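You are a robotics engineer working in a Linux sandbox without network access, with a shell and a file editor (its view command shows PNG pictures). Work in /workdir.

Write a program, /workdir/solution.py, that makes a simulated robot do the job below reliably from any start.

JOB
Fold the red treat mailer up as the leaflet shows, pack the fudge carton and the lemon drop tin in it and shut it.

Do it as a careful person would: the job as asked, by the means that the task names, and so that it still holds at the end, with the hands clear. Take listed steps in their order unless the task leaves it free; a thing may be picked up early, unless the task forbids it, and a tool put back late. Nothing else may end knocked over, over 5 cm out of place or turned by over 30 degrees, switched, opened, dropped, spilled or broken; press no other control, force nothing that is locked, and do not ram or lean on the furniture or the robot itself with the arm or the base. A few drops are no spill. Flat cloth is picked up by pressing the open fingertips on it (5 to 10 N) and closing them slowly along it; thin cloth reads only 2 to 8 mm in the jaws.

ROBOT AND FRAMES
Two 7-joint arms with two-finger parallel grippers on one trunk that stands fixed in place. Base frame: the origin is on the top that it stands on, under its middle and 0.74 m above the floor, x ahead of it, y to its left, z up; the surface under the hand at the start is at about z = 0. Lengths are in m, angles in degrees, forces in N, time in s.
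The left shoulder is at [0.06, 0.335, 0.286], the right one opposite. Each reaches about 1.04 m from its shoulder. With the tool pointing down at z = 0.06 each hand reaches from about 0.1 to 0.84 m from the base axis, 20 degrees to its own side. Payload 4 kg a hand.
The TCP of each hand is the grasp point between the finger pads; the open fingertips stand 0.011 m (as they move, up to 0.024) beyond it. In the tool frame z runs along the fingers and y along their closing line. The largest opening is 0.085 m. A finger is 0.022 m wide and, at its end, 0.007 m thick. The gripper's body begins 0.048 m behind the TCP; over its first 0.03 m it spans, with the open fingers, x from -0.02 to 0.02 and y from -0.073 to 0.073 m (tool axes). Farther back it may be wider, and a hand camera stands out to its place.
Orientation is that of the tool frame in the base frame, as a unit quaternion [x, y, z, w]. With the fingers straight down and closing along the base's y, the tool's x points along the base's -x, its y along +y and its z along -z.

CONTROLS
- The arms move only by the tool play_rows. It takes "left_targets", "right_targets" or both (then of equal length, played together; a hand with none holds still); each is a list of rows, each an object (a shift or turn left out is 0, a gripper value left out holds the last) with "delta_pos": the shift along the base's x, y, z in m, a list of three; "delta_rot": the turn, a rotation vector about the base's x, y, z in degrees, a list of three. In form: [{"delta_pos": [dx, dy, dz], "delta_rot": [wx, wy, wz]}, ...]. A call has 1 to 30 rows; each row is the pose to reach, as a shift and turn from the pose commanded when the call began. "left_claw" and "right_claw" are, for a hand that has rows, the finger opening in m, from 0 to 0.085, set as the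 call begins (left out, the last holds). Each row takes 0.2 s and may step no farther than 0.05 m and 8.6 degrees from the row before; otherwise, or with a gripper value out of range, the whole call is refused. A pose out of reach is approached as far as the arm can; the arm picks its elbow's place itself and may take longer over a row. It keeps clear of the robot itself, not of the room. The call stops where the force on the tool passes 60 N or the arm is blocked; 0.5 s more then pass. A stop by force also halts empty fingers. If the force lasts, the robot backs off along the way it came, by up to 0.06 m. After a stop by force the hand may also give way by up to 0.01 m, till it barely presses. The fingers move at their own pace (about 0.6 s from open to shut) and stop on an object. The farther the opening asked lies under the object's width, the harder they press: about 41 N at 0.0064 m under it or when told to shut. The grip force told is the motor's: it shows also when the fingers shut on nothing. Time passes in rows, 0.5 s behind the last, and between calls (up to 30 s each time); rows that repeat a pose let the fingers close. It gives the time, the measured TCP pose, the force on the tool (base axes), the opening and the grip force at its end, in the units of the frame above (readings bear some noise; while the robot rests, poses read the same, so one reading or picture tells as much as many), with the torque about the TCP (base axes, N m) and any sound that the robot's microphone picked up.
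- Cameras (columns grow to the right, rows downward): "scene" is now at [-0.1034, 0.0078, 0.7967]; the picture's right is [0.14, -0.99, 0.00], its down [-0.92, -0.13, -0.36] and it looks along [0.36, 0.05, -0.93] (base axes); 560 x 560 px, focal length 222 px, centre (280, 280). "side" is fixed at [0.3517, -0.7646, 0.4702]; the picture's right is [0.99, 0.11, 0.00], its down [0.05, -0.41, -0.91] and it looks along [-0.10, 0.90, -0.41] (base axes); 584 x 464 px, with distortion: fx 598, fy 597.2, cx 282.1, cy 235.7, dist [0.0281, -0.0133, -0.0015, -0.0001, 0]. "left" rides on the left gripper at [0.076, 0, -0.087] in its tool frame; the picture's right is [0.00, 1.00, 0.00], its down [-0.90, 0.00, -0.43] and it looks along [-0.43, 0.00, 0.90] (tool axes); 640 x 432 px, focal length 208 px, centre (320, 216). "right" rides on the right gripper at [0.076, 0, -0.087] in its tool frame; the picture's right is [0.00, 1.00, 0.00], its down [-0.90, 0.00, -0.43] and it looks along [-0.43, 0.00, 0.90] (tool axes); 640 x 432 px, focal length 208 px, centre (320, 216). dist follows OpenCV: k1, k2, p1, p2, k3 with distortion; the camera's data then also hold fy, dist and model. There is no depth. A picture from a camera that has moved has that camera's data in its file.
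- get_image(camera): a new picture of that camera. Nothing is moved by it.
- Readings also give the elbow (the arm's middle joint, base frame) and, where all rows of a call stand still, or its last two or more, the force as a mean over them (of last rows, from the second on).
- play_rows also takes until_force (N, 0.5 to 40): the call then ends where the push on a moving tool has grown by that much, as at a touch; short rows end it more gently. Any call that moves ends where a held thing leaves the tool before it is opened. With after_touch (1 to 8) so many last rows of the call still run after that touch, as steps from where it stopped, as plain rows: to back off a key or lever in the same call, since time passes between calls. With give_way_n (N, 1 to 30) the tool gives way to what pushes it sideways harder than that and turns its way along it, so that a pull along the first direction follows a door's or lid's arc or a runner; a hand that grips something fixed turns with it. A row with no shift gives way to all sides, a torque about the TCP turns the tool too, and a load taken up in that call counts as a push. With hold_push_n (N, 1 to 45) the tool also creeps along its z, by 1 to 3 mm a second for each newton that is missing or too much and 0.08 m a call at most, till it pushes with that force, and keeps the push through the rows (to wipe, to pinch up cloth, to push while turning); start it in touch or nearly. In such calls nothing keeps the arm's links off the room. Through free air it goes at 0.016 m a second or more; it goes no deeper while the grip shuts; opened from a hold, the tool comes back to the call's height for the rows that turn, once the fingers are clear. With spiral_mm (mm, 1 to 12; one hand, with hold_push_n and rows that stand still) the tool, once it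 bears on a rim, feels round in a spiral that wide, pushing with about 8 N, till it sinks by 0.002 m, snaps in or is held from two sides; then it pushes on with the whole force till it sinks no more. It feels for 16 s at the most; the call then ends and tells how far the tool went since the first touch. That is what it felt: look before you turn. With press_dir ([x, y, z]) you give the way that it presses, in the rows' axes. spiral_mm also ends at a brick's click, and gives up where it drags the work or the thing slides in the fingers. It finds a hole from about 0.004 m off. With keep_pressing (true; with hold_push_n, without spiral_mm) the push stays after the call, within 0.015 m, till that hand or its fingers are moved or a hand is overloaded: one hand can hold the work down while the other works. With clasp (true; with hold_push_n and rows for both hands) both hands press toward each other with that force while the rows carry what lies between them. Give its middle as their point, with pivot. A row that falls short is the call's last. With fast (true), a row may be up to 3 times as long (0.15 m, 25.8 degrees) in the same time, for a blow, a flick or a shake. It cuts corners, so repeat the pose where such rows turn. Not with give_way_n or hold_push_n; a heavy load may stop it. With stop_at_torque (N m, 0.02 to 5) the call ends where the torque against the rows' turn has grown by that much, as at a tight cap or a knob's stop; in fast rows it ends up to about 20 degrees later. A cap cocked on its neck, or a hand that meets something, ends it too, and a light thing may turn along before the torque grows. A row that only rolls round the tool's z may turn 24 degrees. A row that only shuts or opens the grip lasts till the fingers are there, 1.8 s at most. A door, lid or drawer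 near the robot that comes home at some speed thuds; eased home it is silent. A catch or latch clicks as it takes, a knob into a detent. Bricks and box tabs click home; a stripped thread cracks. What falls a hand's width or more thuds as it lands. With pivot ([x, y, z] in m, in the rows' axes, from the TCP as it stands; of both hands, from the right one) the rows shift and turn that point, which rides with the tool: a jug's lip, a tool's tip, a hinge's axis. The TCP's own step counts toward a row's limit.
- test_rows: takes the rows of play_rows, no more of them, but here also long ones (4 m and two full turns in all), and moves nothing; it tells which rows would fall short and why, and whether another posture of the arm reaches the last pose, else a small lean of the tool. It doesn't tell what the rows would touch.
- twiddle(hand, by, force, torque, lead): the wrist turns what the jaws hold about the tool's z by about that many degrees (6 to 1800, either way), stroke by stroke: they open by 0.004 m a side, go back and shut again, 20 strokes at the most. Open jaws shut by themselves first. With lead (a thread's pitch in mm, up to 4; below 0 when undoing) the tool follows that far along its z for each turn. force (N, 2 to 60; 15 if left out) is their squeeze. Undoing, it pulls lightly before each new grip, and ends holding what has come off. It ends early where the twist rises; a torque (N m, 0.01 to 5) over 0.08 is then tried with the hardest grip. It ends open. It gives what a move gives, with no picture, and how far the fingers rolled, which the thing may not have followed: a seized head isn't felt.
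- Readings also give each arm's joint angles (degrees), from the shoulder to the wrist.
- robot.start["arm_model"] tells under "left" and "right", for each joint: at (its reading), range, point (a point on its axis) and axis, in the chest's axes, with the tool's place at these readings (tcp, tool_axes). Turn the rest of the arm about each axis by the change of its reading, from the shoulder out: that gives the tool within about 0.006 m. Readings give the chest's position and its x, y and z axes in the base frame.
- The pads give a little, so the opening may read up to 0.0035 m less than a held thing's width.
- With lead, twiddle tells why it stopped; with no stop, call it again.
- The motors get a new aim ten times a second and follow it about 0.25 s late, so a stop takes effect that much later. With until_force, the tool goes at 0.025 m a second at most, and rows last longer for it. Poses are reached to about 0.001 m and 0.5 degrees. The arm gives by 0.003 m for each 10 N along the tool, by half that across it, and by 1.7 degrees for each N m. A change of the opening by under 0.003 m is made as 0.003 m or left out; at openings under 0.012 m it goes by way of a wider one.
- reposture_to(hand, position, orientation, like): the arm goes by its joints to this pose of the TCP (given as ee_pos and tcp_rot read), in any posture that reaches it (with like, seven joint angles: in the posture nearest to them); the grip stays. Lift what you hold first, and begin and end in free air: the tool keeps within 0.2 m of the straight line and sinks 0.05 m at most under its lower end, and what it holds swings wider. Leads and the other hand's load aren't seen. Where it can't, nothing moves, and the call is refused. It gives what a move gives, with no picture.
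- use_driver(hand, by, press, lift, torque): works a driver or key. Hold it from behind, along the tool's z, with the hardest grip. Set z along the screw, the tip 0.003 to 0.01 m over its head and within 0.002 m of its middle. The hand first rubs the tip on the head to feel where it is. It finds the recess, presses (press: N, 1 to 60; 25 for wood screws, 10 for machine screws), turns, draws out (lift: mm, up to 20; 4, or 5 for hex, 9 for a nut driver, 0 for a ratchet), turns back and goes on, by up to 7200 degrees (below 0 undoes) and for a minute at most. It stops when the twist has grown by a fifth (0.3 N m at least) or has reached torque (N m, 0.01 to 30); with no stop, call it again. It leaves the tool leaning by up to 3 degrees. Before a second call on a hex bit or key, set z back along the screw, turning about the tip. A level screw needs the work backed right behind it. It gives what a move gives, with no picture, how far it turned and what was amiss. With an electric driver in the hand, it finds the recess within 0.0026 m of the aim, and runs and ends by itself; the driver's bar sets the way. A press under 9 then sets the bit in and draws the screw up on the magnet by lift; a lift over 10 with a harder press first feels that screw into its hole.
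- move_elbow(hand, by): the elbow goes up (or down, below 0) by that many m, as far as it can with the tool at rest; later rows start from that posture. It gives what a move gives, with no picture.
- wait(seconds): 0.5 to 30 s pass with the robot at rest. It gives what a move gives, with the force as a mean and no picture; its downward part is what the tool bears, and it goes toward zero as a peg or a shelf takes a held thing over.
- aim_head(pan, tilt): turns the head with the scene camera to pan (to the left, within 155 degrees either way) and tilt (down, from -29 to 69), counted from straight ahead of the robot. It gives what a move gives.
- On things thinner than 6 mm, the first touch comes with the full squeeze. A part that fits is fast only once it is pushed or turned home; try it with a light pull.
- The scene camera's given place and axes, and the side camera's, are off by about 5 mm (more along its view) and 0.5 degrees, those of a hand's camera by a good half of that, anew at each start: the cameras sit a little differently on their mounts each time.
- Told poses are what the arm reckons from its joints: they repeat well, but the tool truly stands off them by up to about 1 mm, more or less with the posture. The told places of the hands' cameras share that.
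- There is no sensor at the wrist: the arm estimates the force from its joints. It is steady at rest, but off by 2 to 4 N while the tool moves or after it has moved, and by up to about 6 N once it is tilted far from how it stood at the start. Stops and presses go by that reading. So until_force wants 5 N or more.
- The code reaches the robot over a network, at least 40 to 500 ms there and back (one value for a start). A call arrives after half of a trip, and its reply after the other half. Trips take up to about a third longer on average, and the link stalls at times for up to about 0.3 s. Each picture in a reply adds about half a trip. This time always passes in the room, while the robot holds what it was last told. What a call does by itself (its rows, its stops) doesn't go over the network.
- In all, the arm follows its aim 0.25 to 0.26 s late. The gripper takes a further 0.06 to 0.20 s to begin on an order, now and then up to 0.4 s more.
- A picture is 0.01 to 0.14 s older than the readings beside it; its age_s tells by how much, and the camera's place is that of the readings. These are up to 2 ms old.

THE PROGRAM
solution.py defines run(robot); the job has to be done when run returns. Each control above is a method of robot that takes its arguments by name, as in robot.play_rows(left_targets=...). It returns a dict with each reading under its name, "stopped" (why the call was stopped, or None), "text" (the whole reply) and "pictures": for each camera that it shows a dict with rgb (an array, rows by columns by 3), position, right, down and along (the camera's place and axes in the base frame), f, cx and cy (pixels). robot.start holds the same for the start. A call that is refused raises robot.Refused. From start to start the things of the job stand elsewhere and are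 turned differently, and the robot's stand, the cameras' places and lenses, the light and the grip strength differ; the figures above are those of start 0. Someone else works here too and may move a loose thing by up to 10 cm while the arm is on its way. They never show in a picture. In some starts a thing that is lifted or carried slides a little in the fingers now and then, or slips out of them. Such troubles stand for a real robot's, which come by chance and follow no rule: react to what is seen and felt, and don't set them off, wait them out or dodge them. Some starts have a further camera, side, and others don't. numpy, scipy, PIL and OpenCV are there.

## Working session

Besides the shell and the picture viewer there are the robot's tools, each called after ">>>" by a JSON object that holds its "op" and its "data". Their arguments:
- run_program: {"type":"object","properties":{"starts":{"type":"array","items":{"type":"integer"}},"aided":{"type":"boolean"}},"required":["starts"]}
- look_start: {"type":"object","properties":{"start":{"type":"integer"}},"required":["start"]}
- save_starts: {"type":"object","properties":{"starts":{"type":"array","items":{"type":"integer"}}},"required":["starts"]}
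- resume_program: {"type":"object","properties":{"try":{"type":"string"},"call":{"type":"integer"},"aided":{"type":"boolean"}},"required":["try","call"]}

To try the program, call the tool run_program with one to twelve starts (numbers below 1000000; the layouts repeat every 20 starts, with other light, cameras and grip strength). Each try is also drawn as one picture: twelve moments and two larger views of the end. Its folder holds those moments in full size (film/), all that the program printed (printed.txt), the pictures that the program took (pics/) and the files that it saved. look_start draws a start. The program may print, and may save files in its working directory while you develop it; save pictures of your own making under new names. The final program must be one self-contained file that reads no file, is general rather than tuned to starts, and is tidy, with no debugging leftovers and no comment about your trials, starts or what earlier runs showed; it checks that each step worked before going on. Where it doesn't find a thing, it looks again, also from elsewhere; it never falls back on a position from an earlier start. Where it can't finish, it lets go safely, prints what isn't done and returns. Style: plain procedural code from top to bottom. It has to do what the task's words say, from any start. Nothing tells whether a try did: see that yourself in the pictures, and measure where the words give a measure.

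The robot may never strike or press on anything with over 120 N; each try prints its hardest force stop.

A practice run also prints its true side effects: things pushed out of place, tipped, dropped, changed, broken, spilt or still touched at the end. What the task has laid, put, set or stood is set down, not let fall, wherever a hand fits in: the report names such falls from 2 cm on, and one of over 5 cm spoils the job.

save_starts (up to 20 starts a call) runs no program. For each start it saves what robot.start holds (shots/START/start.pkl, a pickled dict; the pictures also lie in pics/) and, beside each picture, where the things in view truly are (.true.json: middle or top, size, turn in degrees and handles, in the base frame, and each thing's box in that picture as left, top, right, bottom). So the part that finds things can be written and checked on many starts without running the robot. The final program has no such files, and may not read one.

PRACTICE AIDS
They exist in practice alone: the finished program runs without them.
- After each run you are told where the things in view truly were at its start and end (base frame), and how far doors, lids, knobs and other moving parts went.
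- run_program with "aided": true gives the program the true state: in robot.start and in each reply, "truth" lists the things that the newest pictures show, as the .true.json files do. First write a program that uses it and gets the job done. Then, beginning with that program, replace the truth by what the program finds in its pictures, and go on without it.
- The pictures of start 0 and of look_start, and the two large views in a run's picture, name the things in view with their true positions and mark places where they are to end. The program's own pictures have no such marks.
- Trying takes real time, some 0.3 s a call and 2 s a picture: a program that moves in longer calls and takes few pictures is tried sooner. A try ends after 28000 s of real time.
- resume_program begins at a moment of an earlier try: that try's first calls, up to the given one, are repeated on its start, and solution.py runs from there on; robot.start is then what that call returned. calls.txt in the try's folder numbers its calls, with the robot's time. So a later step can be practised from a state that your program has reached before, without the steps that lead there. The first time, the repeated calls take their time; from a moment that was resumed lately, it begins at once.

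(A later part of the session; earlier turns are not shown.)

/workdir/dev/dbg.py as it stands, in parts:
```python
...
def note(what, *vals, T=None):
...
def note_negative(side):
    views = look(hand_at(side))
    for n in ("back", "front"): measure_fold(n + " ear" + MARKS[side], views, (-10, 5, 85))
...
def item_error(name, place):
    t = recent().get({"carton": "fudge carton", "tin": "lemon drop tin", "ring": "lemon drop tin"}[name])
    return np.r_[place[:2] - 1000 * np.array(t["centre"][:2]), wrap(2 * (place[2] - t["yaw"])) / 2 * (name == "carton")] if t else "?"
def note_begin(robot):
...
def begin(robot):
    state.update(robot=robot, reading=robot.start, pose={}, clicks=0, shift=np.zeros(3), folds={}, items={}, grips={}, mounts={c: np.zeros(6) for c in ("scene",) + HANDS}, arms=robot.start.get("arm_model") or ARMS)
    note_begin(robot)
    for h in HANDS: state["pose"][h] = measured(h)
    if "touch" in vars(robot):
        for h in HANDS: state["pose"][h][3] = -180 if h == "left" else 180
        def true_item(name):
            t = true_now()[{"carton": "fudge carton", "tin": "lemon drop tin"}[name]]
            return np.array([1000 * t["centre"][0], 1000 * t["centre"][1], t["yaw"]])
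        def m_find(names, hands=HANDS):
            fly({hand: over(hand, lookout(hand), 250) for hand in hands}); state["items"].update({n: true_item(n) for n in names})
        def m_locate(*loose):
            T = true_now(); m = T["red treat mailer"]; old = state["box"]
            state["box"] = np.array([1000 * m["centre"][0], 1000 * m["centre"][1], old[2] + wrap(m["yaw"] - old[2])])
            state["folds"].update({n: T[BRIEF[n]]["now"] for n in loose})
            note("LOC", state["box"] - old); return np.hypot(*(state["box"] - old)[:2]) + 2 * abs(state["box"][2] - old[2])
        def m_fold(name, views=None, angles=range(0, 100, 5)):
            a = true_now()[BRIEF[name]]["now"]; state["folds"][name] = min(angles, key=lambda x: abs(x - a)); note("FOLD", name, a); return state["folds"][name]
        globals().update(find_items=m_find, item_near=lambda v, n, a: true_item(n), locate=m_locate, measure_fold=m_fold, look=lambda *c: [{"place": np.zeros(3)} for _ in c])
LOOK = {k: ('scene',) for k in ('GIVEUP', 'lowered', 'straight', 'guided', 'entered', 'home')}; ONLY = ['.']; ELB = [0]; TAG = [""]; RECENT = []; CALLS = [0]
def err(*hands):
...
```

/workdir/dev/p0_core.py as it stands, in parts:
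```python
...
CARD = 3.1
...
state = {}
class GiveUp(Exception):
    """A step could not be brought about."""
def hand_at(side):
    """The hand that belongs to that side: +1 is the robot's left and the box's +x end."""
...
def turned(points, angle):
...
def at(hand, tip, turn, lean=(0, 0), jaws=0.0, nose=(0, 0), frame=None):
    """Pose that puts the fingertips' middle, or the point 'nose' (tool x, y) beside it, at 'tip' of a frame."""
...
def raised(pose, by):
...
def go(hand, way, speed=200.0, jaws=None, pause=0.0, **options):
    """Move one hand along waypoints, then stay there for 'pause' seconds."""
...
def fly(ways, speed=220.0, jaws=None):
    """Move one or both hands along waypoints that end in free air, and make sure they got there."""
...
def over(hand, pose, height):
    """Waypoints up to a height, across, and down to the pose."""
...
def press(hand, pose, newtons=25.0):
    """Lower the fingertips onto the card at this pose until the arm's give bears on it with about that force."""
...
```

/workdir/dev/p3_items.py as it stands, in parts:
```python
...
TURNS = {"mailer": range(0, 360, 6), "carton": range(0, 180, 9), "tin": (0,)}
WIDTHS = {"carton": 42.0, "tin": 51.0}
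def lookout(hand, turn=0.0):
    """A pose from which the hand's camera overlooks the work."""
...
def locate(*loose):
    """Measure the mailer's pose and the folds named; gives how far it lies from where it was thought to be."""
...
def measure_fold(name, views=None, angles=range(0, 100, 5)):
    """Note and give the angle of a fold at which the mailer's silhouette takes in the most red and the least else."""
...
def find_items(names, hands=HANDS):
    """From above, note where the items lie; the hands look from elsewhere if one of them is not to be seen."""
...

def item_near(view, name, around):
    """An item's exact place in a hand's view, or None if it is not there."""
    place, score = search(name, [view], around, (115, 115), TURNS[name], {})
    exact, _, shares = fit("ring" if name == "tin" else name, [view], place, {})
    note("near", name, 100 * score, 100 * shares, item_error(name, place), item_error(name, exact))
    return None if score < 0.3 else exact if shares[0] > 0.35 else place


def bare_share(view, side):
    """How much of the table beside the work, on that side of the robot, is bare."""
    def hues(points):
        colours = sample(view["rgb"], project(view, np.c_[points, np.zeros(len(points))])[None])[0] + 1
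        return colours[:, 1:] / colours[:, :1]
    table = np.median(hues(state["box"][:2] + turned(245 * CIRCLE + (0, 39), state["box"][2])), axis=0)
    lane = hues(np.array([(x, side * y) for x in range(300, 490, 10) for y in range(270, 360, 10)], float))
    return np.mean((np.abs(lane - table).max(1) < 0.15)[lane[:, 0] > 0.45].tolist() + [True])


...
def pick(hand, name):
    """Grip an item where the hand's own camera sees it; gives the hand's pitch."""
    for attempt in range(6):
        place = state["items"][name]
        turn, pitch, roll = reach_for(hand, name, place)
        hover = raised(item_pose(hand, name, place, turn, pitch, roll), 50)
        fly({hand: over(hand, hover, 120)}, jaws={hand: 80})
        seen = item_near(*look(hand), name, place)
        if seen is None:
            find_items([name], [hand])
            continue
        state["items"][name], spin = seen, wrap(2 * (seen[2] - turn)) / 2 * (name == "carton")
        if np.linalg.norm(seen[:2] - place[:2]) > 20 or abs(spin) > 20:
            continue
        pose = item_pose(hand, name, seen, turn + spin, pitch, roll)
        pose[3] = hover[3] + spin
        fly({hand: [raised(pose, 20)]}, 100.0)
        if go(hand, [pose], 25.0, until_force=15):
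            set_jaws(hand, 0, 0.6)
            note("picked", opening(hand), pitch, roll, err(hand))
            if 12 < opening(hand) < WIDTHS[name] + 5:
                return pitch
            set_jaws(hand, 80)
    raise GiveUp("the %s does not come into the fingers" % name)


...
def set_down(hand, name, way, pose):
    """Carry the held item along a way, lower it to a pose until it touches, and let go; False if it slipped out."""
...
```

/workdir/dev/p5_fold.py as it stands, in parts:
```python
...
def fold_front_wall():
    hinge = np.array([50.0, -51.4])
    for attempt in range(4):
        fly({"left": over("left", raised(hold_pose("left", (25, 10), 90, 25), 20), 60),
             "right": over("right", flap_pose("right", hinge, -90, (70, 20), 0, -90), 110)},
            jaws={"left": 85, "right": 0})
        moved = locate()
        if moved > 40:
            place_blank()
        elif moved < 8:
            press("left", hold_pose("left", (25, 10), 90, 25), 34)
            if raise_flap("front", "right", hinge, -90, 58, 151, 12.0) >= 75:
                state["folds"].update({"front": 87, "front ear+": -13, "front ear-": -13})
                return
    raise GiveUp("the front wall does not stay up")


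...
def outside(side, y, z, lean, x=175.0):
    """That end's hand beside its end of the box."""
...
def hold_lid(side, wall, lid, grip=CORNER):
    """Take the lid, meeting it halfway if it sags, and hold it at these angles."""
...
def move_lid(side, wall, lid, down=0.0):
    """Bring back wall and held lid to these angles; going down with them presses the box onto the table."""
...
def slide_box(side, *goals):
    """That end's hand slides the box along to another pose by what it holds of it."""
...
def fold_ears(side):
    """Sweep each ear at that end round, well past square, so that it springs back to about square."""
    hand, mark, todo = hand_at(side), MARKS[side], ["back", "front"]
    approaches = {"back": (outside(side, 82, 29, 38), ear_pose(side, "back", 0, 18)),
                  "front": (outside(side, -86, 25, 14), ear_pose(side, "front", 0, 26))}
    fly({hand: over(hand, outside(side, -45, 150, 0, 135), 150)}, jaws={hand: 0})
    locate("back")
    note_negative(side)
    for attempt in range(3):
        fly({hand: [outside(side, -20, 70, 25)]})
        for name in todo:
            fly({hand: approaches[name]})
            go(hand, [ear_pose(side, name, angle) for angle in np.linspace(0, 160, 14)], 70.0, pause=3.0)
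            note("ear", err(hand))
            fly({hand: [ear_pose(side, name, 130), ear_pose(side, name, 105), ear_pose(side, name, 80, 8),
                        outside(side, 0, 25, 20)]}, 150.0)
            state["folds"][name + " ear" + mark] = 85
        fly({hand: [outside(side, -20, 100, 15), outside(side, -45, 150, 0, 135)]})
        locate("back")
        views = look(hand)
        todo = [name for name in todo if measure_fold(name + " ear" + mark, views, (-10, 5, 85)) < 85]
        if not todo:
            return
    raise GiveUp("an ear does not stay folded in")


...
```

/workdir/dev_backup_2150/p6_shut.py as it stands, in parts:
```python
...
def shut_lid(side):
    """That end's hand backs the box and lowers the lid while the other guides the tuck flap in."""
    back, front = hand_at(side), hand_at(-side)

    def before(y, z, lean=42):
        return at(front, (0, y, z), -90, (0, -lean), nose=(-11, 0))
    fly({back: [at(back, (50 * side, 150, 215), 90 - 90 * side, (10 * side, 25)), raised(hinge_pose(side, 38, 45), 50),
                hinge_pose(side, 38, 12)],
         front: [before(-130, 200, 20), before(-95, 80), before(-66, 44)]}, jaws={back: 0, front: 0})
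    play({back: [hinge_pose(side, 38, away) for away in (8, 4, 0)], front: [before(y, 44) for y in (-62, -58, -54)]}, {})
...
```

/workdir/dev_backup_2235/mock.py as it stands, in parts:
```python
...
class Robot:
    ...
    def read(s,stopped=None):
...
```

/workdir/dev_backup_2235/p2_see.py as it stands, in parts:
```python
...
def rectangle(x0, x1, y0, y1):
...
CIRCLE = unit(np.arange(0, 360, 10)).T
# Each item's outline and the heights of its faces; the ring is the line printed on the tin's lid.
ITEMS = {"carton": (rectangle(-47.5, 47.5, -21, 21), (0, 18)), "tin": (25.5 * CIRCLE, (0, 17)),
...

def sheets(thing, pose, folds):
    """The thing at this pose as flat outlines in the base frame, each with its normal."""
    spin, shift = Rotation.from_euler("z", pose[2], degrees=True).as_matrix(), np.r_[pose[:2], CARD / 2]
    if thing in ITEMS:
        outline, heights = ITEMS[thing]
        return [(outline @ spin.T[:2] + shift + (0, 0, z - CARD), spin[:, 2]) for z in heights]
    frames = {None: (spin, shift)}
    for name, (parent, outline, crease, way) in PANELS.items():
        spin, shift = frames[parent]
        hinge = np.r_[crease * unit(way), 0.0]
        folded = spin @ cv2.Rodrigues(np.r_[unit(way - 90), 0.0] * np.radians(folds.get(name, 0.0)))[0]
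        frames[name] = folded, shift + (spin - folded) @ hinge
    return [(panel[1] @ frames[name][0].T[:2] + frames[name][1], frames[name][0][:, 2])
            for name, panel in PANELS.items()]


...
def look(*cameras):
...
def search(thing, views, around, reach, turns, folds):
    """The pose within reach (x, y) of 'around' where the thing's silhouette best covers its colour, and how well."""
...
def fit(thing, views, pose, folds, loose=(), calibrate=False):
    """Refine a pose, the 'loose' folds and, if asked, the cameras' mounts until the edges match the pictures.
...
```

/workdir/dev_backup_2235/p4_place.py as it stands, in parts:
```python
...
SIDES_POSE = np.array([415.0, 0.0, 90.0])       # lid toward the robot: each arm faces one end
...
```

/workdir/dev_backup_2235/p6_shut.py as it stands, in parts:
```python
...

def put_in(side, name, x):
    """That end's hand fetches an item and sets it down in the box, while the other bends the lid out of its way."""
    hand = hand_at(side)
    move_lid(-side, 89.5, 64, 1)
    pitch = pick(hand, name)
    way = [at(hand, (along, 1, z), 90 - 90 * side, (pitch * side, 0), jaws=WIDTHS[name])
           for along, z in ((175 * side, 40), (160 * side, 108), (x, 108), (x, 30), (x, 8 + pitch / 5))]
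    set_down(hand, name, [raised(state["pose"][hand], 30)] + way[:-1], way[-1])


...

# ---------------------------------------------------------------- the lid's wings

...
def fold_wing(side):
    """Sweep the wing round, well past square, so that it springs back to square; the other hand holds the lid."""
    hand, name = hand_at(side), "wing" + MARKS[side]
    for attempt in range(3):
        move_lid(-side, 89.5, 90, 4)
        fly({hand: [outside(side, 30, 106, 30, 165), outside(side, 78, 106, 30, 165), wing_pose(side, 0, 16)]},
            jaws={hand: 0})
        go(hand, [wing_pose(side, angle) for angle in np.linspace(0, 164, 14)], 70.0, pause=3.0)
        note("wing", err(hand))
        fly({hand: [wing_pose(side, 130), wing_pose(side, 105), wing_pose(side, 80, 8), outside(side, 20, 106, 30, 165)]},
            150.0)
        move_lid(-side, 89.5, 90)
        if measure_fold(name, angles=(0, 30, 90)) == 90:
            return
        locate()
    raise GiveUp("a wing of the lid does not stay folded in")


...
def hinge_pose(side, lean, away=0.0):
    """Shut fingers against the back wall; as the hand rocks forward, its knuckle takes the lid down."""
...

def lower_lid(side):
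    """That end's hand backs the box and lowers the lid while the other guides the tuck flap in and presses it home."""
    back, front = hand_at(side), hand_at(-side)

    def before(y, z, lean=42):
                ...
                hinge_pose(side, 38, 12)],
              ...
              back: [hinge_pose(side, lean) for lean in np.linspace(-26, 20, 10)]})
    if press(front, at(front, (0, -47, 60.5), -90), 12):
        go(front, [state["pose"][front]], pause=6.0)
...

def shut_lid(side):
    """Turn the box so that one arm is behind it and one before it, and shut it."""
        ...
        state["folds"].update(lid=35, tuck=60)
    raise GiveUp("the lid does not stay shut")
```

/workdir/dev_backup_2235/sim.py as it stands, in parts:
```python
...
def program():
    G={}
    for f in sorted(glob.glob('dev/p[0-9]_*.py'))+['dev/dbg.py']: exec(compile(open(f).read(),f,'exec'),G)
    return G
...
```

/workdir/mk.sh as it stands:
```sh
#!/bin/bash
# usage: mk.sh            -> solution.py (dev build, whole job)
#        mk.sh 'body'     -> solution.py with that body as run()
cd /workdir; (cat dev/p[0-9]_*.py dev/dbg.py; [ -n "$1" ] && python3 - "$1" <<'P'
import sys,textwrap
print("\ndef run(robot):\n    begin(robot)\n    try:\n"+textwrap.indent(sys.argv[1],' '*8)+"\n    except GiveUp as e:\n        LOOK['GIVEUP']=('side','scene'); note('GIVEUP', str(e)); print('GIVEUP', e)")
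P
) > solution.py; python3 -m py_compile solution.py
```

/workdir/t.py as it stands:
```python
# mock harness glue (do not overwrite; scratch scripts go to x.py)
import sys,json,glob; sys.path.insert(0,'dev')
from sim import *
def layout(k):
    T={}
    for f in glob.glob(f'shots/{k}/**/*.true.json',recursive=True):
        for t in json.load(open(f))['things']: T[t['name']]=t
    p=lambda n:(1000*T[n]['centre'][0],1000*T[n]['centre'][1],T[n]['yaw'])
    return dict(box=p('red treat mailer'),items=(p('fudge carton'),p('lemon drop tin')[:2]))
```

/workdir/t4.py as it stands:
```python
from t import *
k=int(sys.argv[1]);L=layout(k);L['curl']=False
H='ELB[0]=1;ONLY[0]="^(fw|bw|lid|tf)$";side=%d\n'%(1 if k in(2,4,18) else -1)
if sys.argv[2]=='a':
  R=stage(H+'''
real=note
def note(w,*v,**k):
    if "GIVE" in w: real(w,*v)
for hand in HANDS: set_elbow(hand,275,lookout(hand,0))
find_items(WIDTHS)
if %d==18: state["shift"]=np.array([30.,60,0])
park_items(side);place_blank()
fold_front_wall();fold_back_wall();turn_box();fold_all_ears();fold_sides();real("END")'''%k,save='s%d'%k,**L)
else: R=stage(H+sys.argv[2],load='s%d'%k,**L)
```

```bash
cd /workdir && python3 - <<'E'
def sub(f,a,b):
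    s=open(f).read(); assert s.count(a)==1,(f,a,s.count(a)); open(f,'w').write(s.replace(a,b))
def between(f,a,b,new):
    s=open(f).read(); i=s.index(a); j=s.index(b,i); open(f,'w').write(s[:i]+new+s[j:])
f='dev/p2_see.py'
between(f,"# Each item's outline","\n\ndef sheets",'''CARTON = rectangle(-47.5, 47.5, -21, 21)
# Each item's outline and the heights of the faces that show; the ring is the line printed on the tin's lid.
ITEMS = {"carton": (CARTON, (0, 18)), "tin": (25.5 * CIRCLE, (0, 17)), "ring": (18.8 * CIRCLE, (17,)),
         "packed carton": (CARTON, (CARD, CARD + 18)), "packed tin": (25.5 * CIRCLE, (CARD + 17,))}
# Mixes of red, green and blue in which each thing stands out from the table, or from the box's shaded floor.
TINTS = {"mailer": (1.0, -1.3, 0.0), "carton": (-0.78, 0.0, 1.0), "tin": (0.0, 1.0, -2.0), "ring": (0.7, 0.7, 0.0),
         "packed carton": (-1.5, 0.0, 4.0), "packed tin": (-0.8, 2.0, -1.0)}
''')
f='dev/p3_items.py'
between(f,"def item_near(","def bare_share",'''def item_near(view, name, around, reach=115):
    """An item's exact place in a hand's view, or None if it is not there."""
    place, score = search(name, [view], around, (reach, reach), TURNS[name.split()[-1]], {})
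    exact, _, shares = fit("ring" if name == "tin" else name, [view], place, {})
    note("near", name, 100 * score, 100 * shares, item_error(name, place), item_error(name, exact))
    return None if score < 0.3 else exact if shares[0] > 0.35 else place


def seen_from_box(place):
    """A place on the table in the mailer's frame."""
    return np.r_[turned((place - state["box"])[:2], -state["box"][2]), place[2] - state["box"][2]]


def hemmed_in(name):
    """Whether an item lies so near the standing box that a hand cannot get at it."""
    return bool(state["folds"]) and (np.abs(seen_from_box(state["items"][name])[:2]) < (170, 130)).all()


''')
sub(f,'''gives the hand's pitch."""
    for attempt in range(6):
''','''gives the hand's pitch, or None if the box is in the way."""
    for attempt in range(6):
        if hemmed_in(name):
            return None
''')
f='dev/p5_fold.py'
sub(f,"views = look(hand)","views = look(\"scene\", hand)")
f='dev/p6_shut.py'
between(f,"def put_in(","# ---------------------------------------------------------------- the lid's wings",'''# Where each item is to lie along the box, toward the packing hand's end, and the marks it has to keep between.
BERTHS = {"carton": (27.0, -23.5, 77.5), "tin": (-49.5, -77.5, -16.0)}


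def put_in(side, name):
    """That end's hand fetches an item and sets it down in the box, while the other bends the lid out of its way."""
    hand, x = hand_at(side), side * BERTHS[name][0]
    while hemmed_in(name):
        if side * (state["box"] - state["shift"])[1] < -60:
            raise GiveUp("the %s lies too near the box to be picked up" % name)
        slide_box(-side, state["box"] - state["shift"] - (0, 60 * side, 0))
    move_lid(-side, 89.5, 64, 1)
    pitch = pick(hand, name)
    if pitch is not None:
        way = [at(hand, (along, 1, z), 90 - 90 * side, (pitch * side, 0), jaws=WIDTHS[name])
               for along, z in ((175 * side, 40), (160 * side, 108), (x, 108), (x, 30), (x, 8 + pitch / 5))]
        set_down(hand, name, [raised(state["pose"][hand], 30)] + way[:-1], way[-1])


def items_in_box(side):
    """From above, the places of the items that lie in the box, in its frame."""
    hand = hand_at(side)
    fly({hand: over(hand, at(hand, (15 * side, -30, 160), -90), 184)})
    move_lid(-side, 89.5, 90)
    locate()
    view, = look(hand)
    seen = {name: item_near(view, "packed " + name, state["box"], 62) for name in BERTHS}
    places = {name: seen_from_box(place) for name, place in seen.items() if place is not None}
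    note("in box", *places.values())
    return {name: place for name, place in places.items() if (np.abs(place[:2]) < (84, 48)).all()}


def in_its_berth(side, name, place):
    """Whether an item at this place is clear of the other's berth and of the lid's flaps to come."""
    along, across = ((place[:2] + turned(ITEMS[name][0], place[2])) * (side, 1)).T
    return along.min() > BERTHS[name][1] and along.max() < BERTHS[name][2] and across.min() > -43


def drag_item(side, name, place):
    """Shift an item on the box's floor to its berth by pressing the fingertips on its top."""
    hand = hand_at(side)
    shift = np.array([side * BERTHS[name][0], np.clip(place[1], -5, 15)]) - place[:2]

    def on_top(y, z):
        return at(hand, (place[0], y, z), -90, (0, -35), nose=(11, 0))
    move_lid(-side, 89.5, 90, 3)
    fly({hand: [on_top(-30, 115), on_top(place[1], 36)]}, jaws={hand: 0})
    press(hand, on_top(place[1], CARD + 18), 8)
    # The arm and the lid give a little before the item moves.
    end = state["pose"][hand] + np.r_[turned(shift + np.sign(shift), state["box"][2]), 0, 0, 0, 0]
    go(hand, [end], 15.0, pause=0.4)
    note("dragged", err(hand))
    fly({hand: [raised(end, 12), on_top(-30, 115)]})


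def pack_items(side):
    hand, places, tried = hand_at(side), {}, set()
    hold_lid(-side, 89.5, 90)
    fly({hand: [outside(side, -20, 100, 0, 170)]})
    slide_box(-side, SIDES_POSE + (0, 50 * side, 25 * side))
    for attempt in range(12):
        astray = [name for name in BERTHS if name not in places or not in_its_berth(side, name, places[name])]
        if not astray:
            fly({hand: over(hand, outside(side, -20, 100, 10, 170), 150)})
            return
        name = astray[0]
        if name in places:
            drag_item(side, name, places[name])
        else:
            if name in tried:
                find_items([name], [hand])
            tried.add(name)
            put_in(side, name)
        places = items_in_box(side)
    raise GiveUp("the items do not come to lie flat in the box")


''')
sub(f,"np.linspace(0, 164, 14)","np.linspace(0, 162, 14)")
sub(f,'measure_fold(name, angles=(0, 30, 90))','measure_fold(name, look("scene"), (0, 30, 90))')
sub(f,'''lowers the lid while the other guides the tuck flap in and presses it home."""''','''lowers the lid while the other guides the tuck flap in."""''')
between(f,"    if press(front, at(front, (0, -47, 60.5)","def shut_lid",'''    fly({back: [hinge_pose(side, 20, 20), at(back, (0, 150, 170), 90 - 90 * side, (0, 10)), lookout(back)]})


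def press_lid_home(hand):
    """Press on the lid's front edge until the flaps have settled, and draw the hand back."""
    if press(hand, at(hand, (0, -47, 60.5), -90), 12):
        go(hand, [state["pose"][hand]], pause=6.0)
    note("home", err())
    fly({hand: [at(hand, (0, -47, 110), -90), at(hand, (0, -140, 190), -90), lookout(hand)]})


''')
between(f,'''    for attempt in range(4):
        locate("lid", "tuck")''','''    raise GiveUp("the lid does not stay shut")''','''    for attempt in range(4):
        if state["folds"]["lid"] < 65:
            locate("lid", "tuck")
            lower_lid(side)
        else:
            locate("lid")
            fly({hand_at(-side): [at(hand_at(-side), (0, -47, 115), -90)]})
        press_lid_home(hand_at(-side))
        state["folds"].update(tuck=90)
        if measure_fold("lid", angles=range(0, 96, 3)) >= 86:
            return
        state["folds"].update(tuck=90 if state["folds"]["lid"] >= 65 else 60)
''')
f='dev/dbg.py'
sub(f,'"ring": "lemon drop tin"}[name])','"ring": "lemon drop tin"}[name.split()[-1]])')
sub(f,'* (name == "carton")] if t','* ("carton" in name)] if t')
sub(f,'item_near=lambda v, n, a: true_item(n)','item_near=lambda v, n, a, r=0: true_item(n.split()[-1])')
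sub(f,"'home')}","'home', 'dragged')}")
sub(f,'views = look(hand_at(side))','views = look("scene", hand_at(side))')
E
sed -n '/^def lower_lid/,$p' dev/p6_shut.py | tail -52; python3 t4.py 13 'pack_items(side)
for d in (-6,4):
    drag_item(side,"tin",items_in_box(side)["tin"]+(d,0,0))
drag_item(side,"carton",items_in_box(side)["carton"]+(4,0,0));items_in_box(side)' | grep -v "lid moved" | cut -c1-260
```

```text
    fly({back: [at(back, (50 * side, 150, 215), 90 - 90 * side, (10 * side, 25)), raised(hinge_pose(side, 38, 45), 50),
                hinge_pose(side, 38, 12)],
         front: [before(-130, 200, 20), before(-95, 80), before(-66, 44)]}, jaws={back: 0, front: 0})
    together({back: [hinge_pose(side, 38, away) for away in (8, 4, 0)], front: [before(y, 44) for y in (-62, -58, -54)]})
    note("backed", err())
    go(back, [hinge_pose(side, lean) for lean in (28, 18, 8, 0, -6, -13)], 50.0)
    note("lowered", err())

    # The tuck flap is bent under until its edge hangs inside the front wall, and then goes down with the lid.
    way = [tuck_pose(front, 142, fold, 40) for fold in (10, 30, 50, 65, 80, 95, 108, 120)]
    fly({front: [before(-100, 60), before(-115, 150, 30), raised(way[0], 15)]})
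    go(front, way, 50.0)
    note("guided", err())
    steps = (-17, 146, 120, 37), (-21, 150, 119, 33), (-25, 154, 117, 27), (-28, 157, 114, 23), (-28, 157, 114, 23)
    together({back: [hinge_pose(side, step[0]) for step in steps], front: [tuck_pose(front, *step[1:]) for step in steps]})
    note("entered", err())

    fly({front: [before(-62, 80), before(-66, 112), before(-40, 114)]}, 120.0)
    go(front, [before(-36, 98)], 40.0)
    together({front: in_rows(state["pose"][front], [before(-37, 88, 30), at(front, (0, -47, 72), -90)], 100.0, 10),
              back: [hinge_pose(side, lean) for lean in np.linspace(-26, 20, 10)]})
    fly({back: [hinge_pose(side, 20, 20), at(back, (0, 150, 170), 90 - 90 * side, (0, 10)), lookout(back)]})


def press_lid_home(hand):
    """Press on the lid's front edge until the flaps have settled, and draw the hand back."""
    if press(hand, at(hand, (0, -47, 60.5), -90), 12):
        go(hand, [state["pose"][hand]], pause=6.0)
    note("home", err())
    fly({hand: [at(hand, (0, -47, 110), -90), at(hand, (0, -140, 190), -90), lookout(hand)]})


def shut_lid(side):
    """Turn the box so that one arm is behind it and one before it, and shut it."""
    fly({hand_at(-side): [outside(-side, 0, 235, 0, 160)]})
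    slide_box(side, np.array([395.0, 15 * side, 90 - 90 * side]))
    move_lid(side, 89.5, 97)
    let_lid_go(side)
    state["folds"].update(lid=0, tuck=20)
    for attempt in range(4):
        if state["folds"]["lid"] < 65:
            locate("lid", "tuck")
            lower_lid(side)
        else:
            locate("lid")
            fly({hand_at(-side): [at(hand_at(-side), (0, -47, 115), -90)]})
        press_lid_home(hand_at(-side))
        state["folds"].update(tuck=90)
        if measure_fold("lid", angles=range(0, 96, 3)) >= 86:
            return
        state["folds"].update(tuck=90 if state["folds"]["lid"] >= 65 else 60)
    raise GiveUp("the lid does not stay shut")
 400 #0 lid gripped 2.5 L d[0.  0.  0.1] z147.2 F[0 0 0] | off 0.6 -5.3 0.1 tilt 0 bw=85 fw=86 lid=5 tf=59 || Lwrist~WIDE:8 Lpada~rlw:5 Lpadb~rlw:5 E l176..226 q6>66
 406 #0 LOC [ 4.9 -1.5  0.1] | off 0.0 0.0 0.0 tilt 0 bw=85 fw=85 lid=5 tf=59 || Lpada~rlw:5 Lpadb~rlw:5 E l133..170 q6>68 r49..159 q6>62
 414 #0 picked 40.9 0 0.0 R d[-0.  -0.   0.4] z25.6 F[0 0 1] | off -0.3 -8.4 -0.2 tilt 12 bw=85 fw=86 lid=-9 tf=59 || Rwrist~WIDE:22 Lpada~rlw:4 Lpadb~rlw:4 Rpada~carton:14 Rpadb~carton:14 E r49..172 q6>46
 419 #0 lowered R d[0. 0. 0.] z31.1 F[0 0 2] | off 0.9 -6.1 0.8 tilt 2 f(-28 8 z14 a-1) bw=81 fw=86 lid=-15 tf=59 || Rwrist~WIDE:22 Lpada~rlw:4 Lpadb~rlw:6 Rpada~carton:14 Rpadb~carton:15 Rcoupb~fw:1 E r-11..169 q6>47
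 426 #0 LOC [ 4.5 -2.1  0.1] | off 0.0 0.0 0.0 tilt 0 f(-27 9 z12 a-0) bw=81 fw=86 lid=9 tf=59 ||  E 
 426 #0 in box [ -26.7    8.9 -180.2] [-279.3  -30.7  -61.2] | off 0.0 0.0 0.0 tilt 0 f(-27 9 z12 a-0) bw=81 fw=86 lid=9 tf=59 ||  E 
 435 #0 picked 49.7 0 0.0 R d[ 0.1 -0.  -0.4] z23.4 F[0 0 1] | off -0.4 -3.0 -0.2 tilt 6 f(-27 10 z17 a-0) bw=81 fw=86 lid=-11 tf=59 || Lpada~rlw:4 Lpadb~rlw:5 Rpada~tin:10 Rpadb~tin:17 E r109..259 q6>15
 442 #0 lowered R d[0. 0. 0.] z35.4 F[-1  0  3] | off -0.2 1.4 0.2 tilt 0 f(-27 9 z12 a-0) l(50 -1 z20 a1) bw=81 fw=86 lid=-17 tf=59 || Lpada~rlw:4 Lpadb~rlw:5 Rpada~tin:13 Rpadb~tin:18 Rfolb~fw:5 E r-25..239 q6>23
 450 #0 LOC [ 0.  -0.3  0. ] | off 0.0 0.0 0.0 tilt 0 f(-26 10 z12 a-0) l(50 0 z12 a1) bw=81 fw=85 lid=8 tf=58 ||  E 
 450 #0 in box [ -26.    10.1 -180.3] [ 5.040e+01  1.000e-01 -1.793e+02] | off 0.0 0.0 0.0 tilt 0 f(-26 10 z12 a-0) l(50 0 z12 a1) bw=81 fw=85 lid=8 tf=58 ||  E 
 458 #0 LOC [0. 0. 0.] | off 0.0 0.0 0.0 tilt 0 f(-26 10 z12 a-0) l(51 0 z12 a1) bw=81 fw=85 lid=8 tf=58 ||  E 
 458 #0 in box [ -26.    10.2 -180.3] [ 5.050e+01  1.000e-01 -1.793e+02] | off 0.0 0.0 0.0 tilt 0 f(-26 10 z12 a-0) l(51 0 z12 a1) bw=81 fw=85 lid=8 tf=58 ||  E 
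 465 #0 dragged R d[-0.9 -1.8  2.9] z46.1 F[-8 -7 15] | off 0.1 -0.2 0.0 tilt 0 f(-26 10 z12 a-0) l(54 0 z11 a-1) bw=81 fw=85 lid=9 tf=58 || Lpada~rlw:4 Lpadb~rlw:5 Rcam~LEAFLET:12 Rpada~tin:4 Rpadb~tin:3 E r94..122 q6>71
 469 #0 LOC [0. 0. 0.] | off 0.0 0.0 0.0 tilt 0 f(-26 10 z12 a-0) l(54 0 z12 a-1) bw=81 fw=85 lid=8 tf=58 ||  E 
 469 #0 in box [ -25.9   10.3 -180.4] [  54.5    0.4 -180.8] | off 0.0 0.0 0.0 tilt 0 f(-26 10 z12 a-0) l(54 0 z12 a-1) bw=81 fw=85 lid=8 tf=58 ||  E 
 476 #0 dragged R d[-0.5  1.7  3. ] z46.2 F[-5  9 16] | off 0.0 -0.1 0.0 tilt 0 f(-26 11 z12 a-0) l(52 1 z11 a-1) bw=81 fw=85 lid=9 tf=58 || Lpada~rlw:5 Lpadb~rlw:5 Rcam~LEAFLET:15 Rfolb~rwt:8 Rcoupb~riw:4 Rcoupb~rwt:6 Rfolb~riw:3 Rpada~tin:2 Rpadb~tin:2 E r93
 481 #0 LOC [-0.1  0.   0. ] | off 0.0 0.0 0.0 tilt 0 f(-26 10 z12 a-0) l(52 1 z12 a-1) bw=81 fw=85 lid=8 tf=58 ||  E 
 481 #0 in box [ -25.8   10.3 -180.4] [  52.     1.1 -180.6] | off 0.0 0.0 0.0 tilt 0 f(-26 10 z12 a-0) l(52 1 z12 a-1) bw=81 fw=85 lid=8 tf=58 ||  E 
 487 #0 dragged R d[1.1 0.4 3.4] z46.6 F[ 2  4 16] | off -0.7 -0.3 0.0 tilt 0 f(-30 10 z12 a-0) l(52 1 z11 a-1) bw=81 fw=85 lid=9 tf=58 || Lpada~rlw:4 Lpadb~rlw:5 Rpadb~carton:7 Rpada~carton:6 E r113..143 q6>70
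 492 #0 LOC [-0.6 -0.2 -0.3] | off 0.0 0.0 0.0 tilt 0 f(-31 10 z12 a-0) l(52 1 z12 a-1) bw=81 fw=85 lid=8 tf=58 ||  E 
 492 #0 in box [ -31.    10.2 -180.4] [  52.1    1.2 -180.7] | off 0.0 0.0 0.0 tilt 0 f(-31 10 z12 a-0) l(52 1 z12 a-1) bw=81 fw=85 lid=8 tf=58 ||  E 
real 20 s
```

```bash
cd /workdir && python3 - <<'E'
def sub(f,a,b):
    s=open(f).read(); assert s.count(a)==1,(f,a,s.count(a)); open(f,'w').write(s.replace(a,b))
def between(f,a,b,new):
    s=open(f).read(); i=s.index(a); j=s.index(b,i); open(f,'w').write(s[:i]+new+s[j:])
f='dev/p6_shut.py'
between(f,"def drag_item(","def pack_items",'''def drag_item(side, name, place):
    """Shift an item on the box's floor to its berth by pressing the fingertips on its top."""
    hand = hand_at(side)
    shift = np.array([side * BERTHS[name][0] - place[0], max(-place[1], 0)])

    def on_top(z):
        return at(hand, (place[0], np.clip(place[1] - 5, -15, 4), z), 90 - 90 * side)
    move_lid(-side, 89.5, 64, 1)
    fly({hand: [on_top(150), on_top(70)]}, jaws={hand: 0})
    press(hand, on_top(CARD + 18), 10)
    # The arm and the lid give a little before the item moves.
    end = state["pose"][hand] + np.r_[turned(shift + np.sign(shift), state["box"][2]), 0, 0, 0, 0]
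    go(hand, [end], 15.0, pause=0.4)
    note("dragged", err(hand))
    fly({hand: [raised(end, 50)]}, 60.0)


''')
between(f,"    fly({back: [hinge_pose(side, 20, 20)","def shut_lid",'''    press_lid_home(front)
    fly({back: [hinge_pose(side, 20, 20), at(back, (0, 150, 170), 90 - 90 * side, (0, 10)), lookout(back)]})


''')
sub(f,"def lower_lid(side):",'''def press_lid_home(hand):
    """Press on the lid's front edge until the flaps have settled, and draw the hand back."""
    if press(hand, at(hand, (0, -47, 60.5), -90), 12):
        go(hand, [state["pose"][hand]], pause=6.0)
    note("home", err())
    fly({hand: [at(hand, (0, -47, 110), -90), at(hand, (0, -140, 190), -90), lookout(hand)]})


def lower_lid(side):''')
sub(f,"        press_lid_home(hand_at(-side))\n","            press_lid_home(hand_at(-side))\n")
E
for k in 13 2; do python3 t4.py $k 'pack_items(side)
for d in (-6,4):
    drag_item(side,"tin",items_in_box(side)["tin"]+(d*-side,0,0))
drag_item(side,"carton",items_in_box(side)["carton"]+(4*-side,0,0));items_in_box(side);fly({hand_at(side): over(hand_at(side), outside(side, -20, 100, 10, 170), 150)});fold_wings(side);shut_lid(side)' | grep -E "dragged|in box|FOLD|GIVE|home" | sed 's/\[.*\] |/|/' | cut -c1-230; done
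```

```text
 426 #0 in box | off 0.0 0.0 0.0 tilt 0 f(-27 9 z12 a-0) bw=81 fw=86 lid=9 tf=59 ||  E 
 450 #0 in box | off 0.0 0.0 0.0 tilt 0 f(-26 10 z12 a-0) l(50 0 z12 a1) bw=81 fw=85 lid=8 tf=58 ||  E 
 458 #0 in box | off 0.0 0.0 0.0 tilt 0 f(-26 10 z12 a-0) l(51 0 z12 a1) bw=81 fw=85 lid=8 tf=58 ||  E 
 467 #0 dragged R d| off 1.5 -0.6 0.8 tilt 0 f(-26 10 z12 a-0) l(54 -1 z11 a0) bw=81 fw=85 lid=-17 tf=59 || Lpada~rlw:4 Lpadb~rlw:5 Rpadb~tin:6 Rpada~tin:3 E r-19..103 q6>63
 475 #0 in box | off 0.0 0.0 0.0 tilt 0 f(-26 11 z12 a-0) l(56 -1 z12 a0) bw=81 fw=85 lid=9 tf=58 ||  E 
 484 #0 dragged R d| off -1.9 1.8 -0.7 tilt 0 f(-26 11 z12 a-0) l(47 -1 z11 a1) bw=81 fw=85 lid=-17 tf=58 || Lpada~rlw:5 Lpadb~rlw:5 Rpadb~tin:8 Rpada~tin:4 E r-21..102 q6>64
 491 #0 in box | off 0.0 0.0 0.0 tilt 0 f(-26 12 z13 a-1) l(47 -1 z12 a1) bw=81 fw=85 lid=9 tf=58 ||  E 
 500 #0 dragged R d| off -0.2 -0.3 0.7 tilt 0 f(-31 12 z12 a-1) l(47 -1 z11 a1) bw=81 fw=85 lid=-17 tf=58 || Lpada~rlw:4 Lpadb~rlw:5 Rpadb~carton:6 Rpada~carton:4 E r-3..105 q6>57
 508 #0 in box | off 0.0 0.0 0.0 tilt 0 f(-31 12 z12 a-1) l(48 -1 z12 a1) bw=81 fw=85 lid=9 tf=58 ||  E 
 527 #0 FOLD wing- 87.1 | off 0.6 0.1 0.0 tilt 1 f(-35 10 z13 a-4) l(42 -11 z12 a-6) bw=81 fw=85 lid=9 tf=57 ||  E 
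 557 #0 FOLD wing+ 83.6 | off 0.5 1.6 0.0 tilt 3 f(-36 9 z15 a-4) l(41 -12 z18 a-5) bw=81 fw=85 lid=10 ||  E 
 589 #0 GIVEUP the left hand was stopped: force  | off -0.1 0.4 -0.1 tilt 1 f(-36 9 z13 a-2) l(36 -16 z12 a-6) bw=87 fw=83 lid=82 tf=92 || Rcoupb~lid:4 Rfolb~lid:7 Rbkb~bw:6 E l53..207 q6>46 r-15..186 q6>33
 460 #0 in box | off 0.0 0.0 0.0 tilt 0 f(26 8 z12 a0) bw=81 fw=86 lid=9 tf=58 ||  E 
 483 #0 in box | off 0.0 0.0 0.0 tilt 0 f(26 10 z12 a0) l(-50 0 z12 a54) bw=81 fw=84 lid=8 tf=58 ||  E 
 492 #0 in box | off 0.0 0.0 0.0 tilt 0 f(26 10 z12 a0) l(-50 0 z12 a54) bw=81 fw=84 lid=8 tf=58 ||  E 
 501 #0 dragged L d| off -1.4 -0.4 -0.7 tilt 0 f(26 10 z12 a0) l(-54 -1 z11 a55) bw=81 fw=84 lid=-17 tf=58 || Rpada~llw:5 Rpadb~llw:4 Lpada~tin:8 Lpadb~tin:4 E l-20..102 q6>64
 508 #0 in box | off 0.0 0.0 0.0 tilt 0 f(26 11 z13 a0) l(-56 -0 z12 a54) bw=81 fw=84 lid=9 tf=58 ||  E 
 518 #0 dragged L d| off 1.9 1.7 0.6 tilt 0 f(26 11 z12 a0) l(-47 -1 z11 a54) bw=81 fw=84 lid=-17 tf=58 || Rpada~llw:5 Rpadb~llw:5 Lpada~tin:8 Lpadb~tin:4 E l-22..101 q6>64
 525 #0 in box | off 0.0 0.0 0.0 tilt 0 f(25 12 z13 a0) l(-48 -1 z12 a54) bw=81 fw=84 lid=9 tf=58 ||  E 
 534 #0 dragged L d| off 0.1 -0.2 -0.7 tilt 0 f(31 12 z12 a1) l(-47 -2 z11 a54) bw=81 fw=84 lid=-17 tf=58 || Rpada~llw:5 Rpadb~llw:4 Lpada~carton:6 Lpadb~carton:4 E l-4..104 q6>57
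 541 #0 in box | off 0.0 0.0 0.0 tilt 0 f(31 12 z13 a0) l(-48 -1 z12 a54) bw=81 fw=84 lid=9 tf=57 ||  E 
 561 #0 FOLD wing+ 87.3 | off 0.0 0.1 0.0 tilt 1 f(35 10 z13 a4) l(-42 -11 z12 a61) bw=81 fw=84 lid=9 tf=57 ||  E 
 591 #0 FOLD wing- 83.4 | off -0.1 1.4 0.0 tilt 3 f(36 10 z15 a5) l(-40 -13 z18 a61) bw=81 fw=85 lid=10 ||  E 
 623 #0 GIVEUP the right hand was stopped: force  | off 0.1 0.4 0.1 tilt 1 f(36 10 z13 a4) l(-38 -16 z12 a62) bw=87 fw=83 lid=82 tf=92 || Lcoupa~lid:4 Lfola~lid:7 Lbka~bw:6 E l-12..192 q6>33 r49..202 q6>45
```

```bash
cd /workdir && python3 - <<'E'
def sub(f,a,b):
    s=open(f).read(); assert s.count(a)==1,(f,a,s.count(a)); open(f,'w').write(s.replace(a,b))
f='dev/p6_shut.py'
sub(f,'''    # The arm and the lid give a little before the item moves.
    end = state["pose"][hand] + np.r_[turned(shift + np.sign(shift), state["box"][2]), 0, 0, 0, 0]
''','''    end = state["pose"][hand] + np.r_[turned(shift, state["box"][2]), 0, 0, 0, 0]
''')
sub(f,'''    if press(hand, at(hand, (0, -47, 60.5), -90), 12):
''','''    pose = at(hand, (0, -47, 60.5), -90)
    if go(hand, [raised(pose, 3)], 25.0, until_force=20) and press(hand, pose, 12):
''')
sub(f,'''fly({hand_at(-side): [at(hand_at(-side), (0, -47, 115), -90)]})''','''fly({hand_at(-side): [at(hand_at(-side), (0, -47, 110), -90)]})''')
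E
./mk.sh; python3 t4.py 13 'pack_items(side);fold_wings(side);shut_lid(side)' | grep -E "FOLD|GIVE|home" | sed 's/\[.*\] |/|/' | cut -c1-200; cp -r dev dev_backup_2340
```

```text
 469 #0 FOLD wing- 87.3 | off 0.5 0.1 0.1 tilt 0 f(-30 7 z12 a-4) l(44 -11 z12 a-6) bw=81 fw=85 lid=8 tf=58 ||  E 
 499 #0 FOLD wing+ 83.9 | off 0.5 1.6 -0.1 tilt 3 f(-32 6 z15 a-4) l(42 -12 z18 a-6) bw=81 fw=85 lid=9 ||  E 
 541 #0 home L d| off -0.2 -0.8 -0.2 tilt 0 f(-32 7 z12 a-5) l(41 -13 z11 a-6) bw=87 fw=83 lid=94 tf=85 || Rcoupb~lid:4 Rfolb~lid:7 Rbkb~bw:5 E l33..180 q6>49 r-14..189 q6>34
 547 #0 FOLD lid 93.7 | off -0.2 -1.1 -0.1 tilt 0 f(-32 7 z12 a-5) l(41 -13 z12 a-6) bw=87 fw=83 lid=94 tf=85 || Rbkb~bw:1 E l43..275 q6>58 r200..279 q6>35
```

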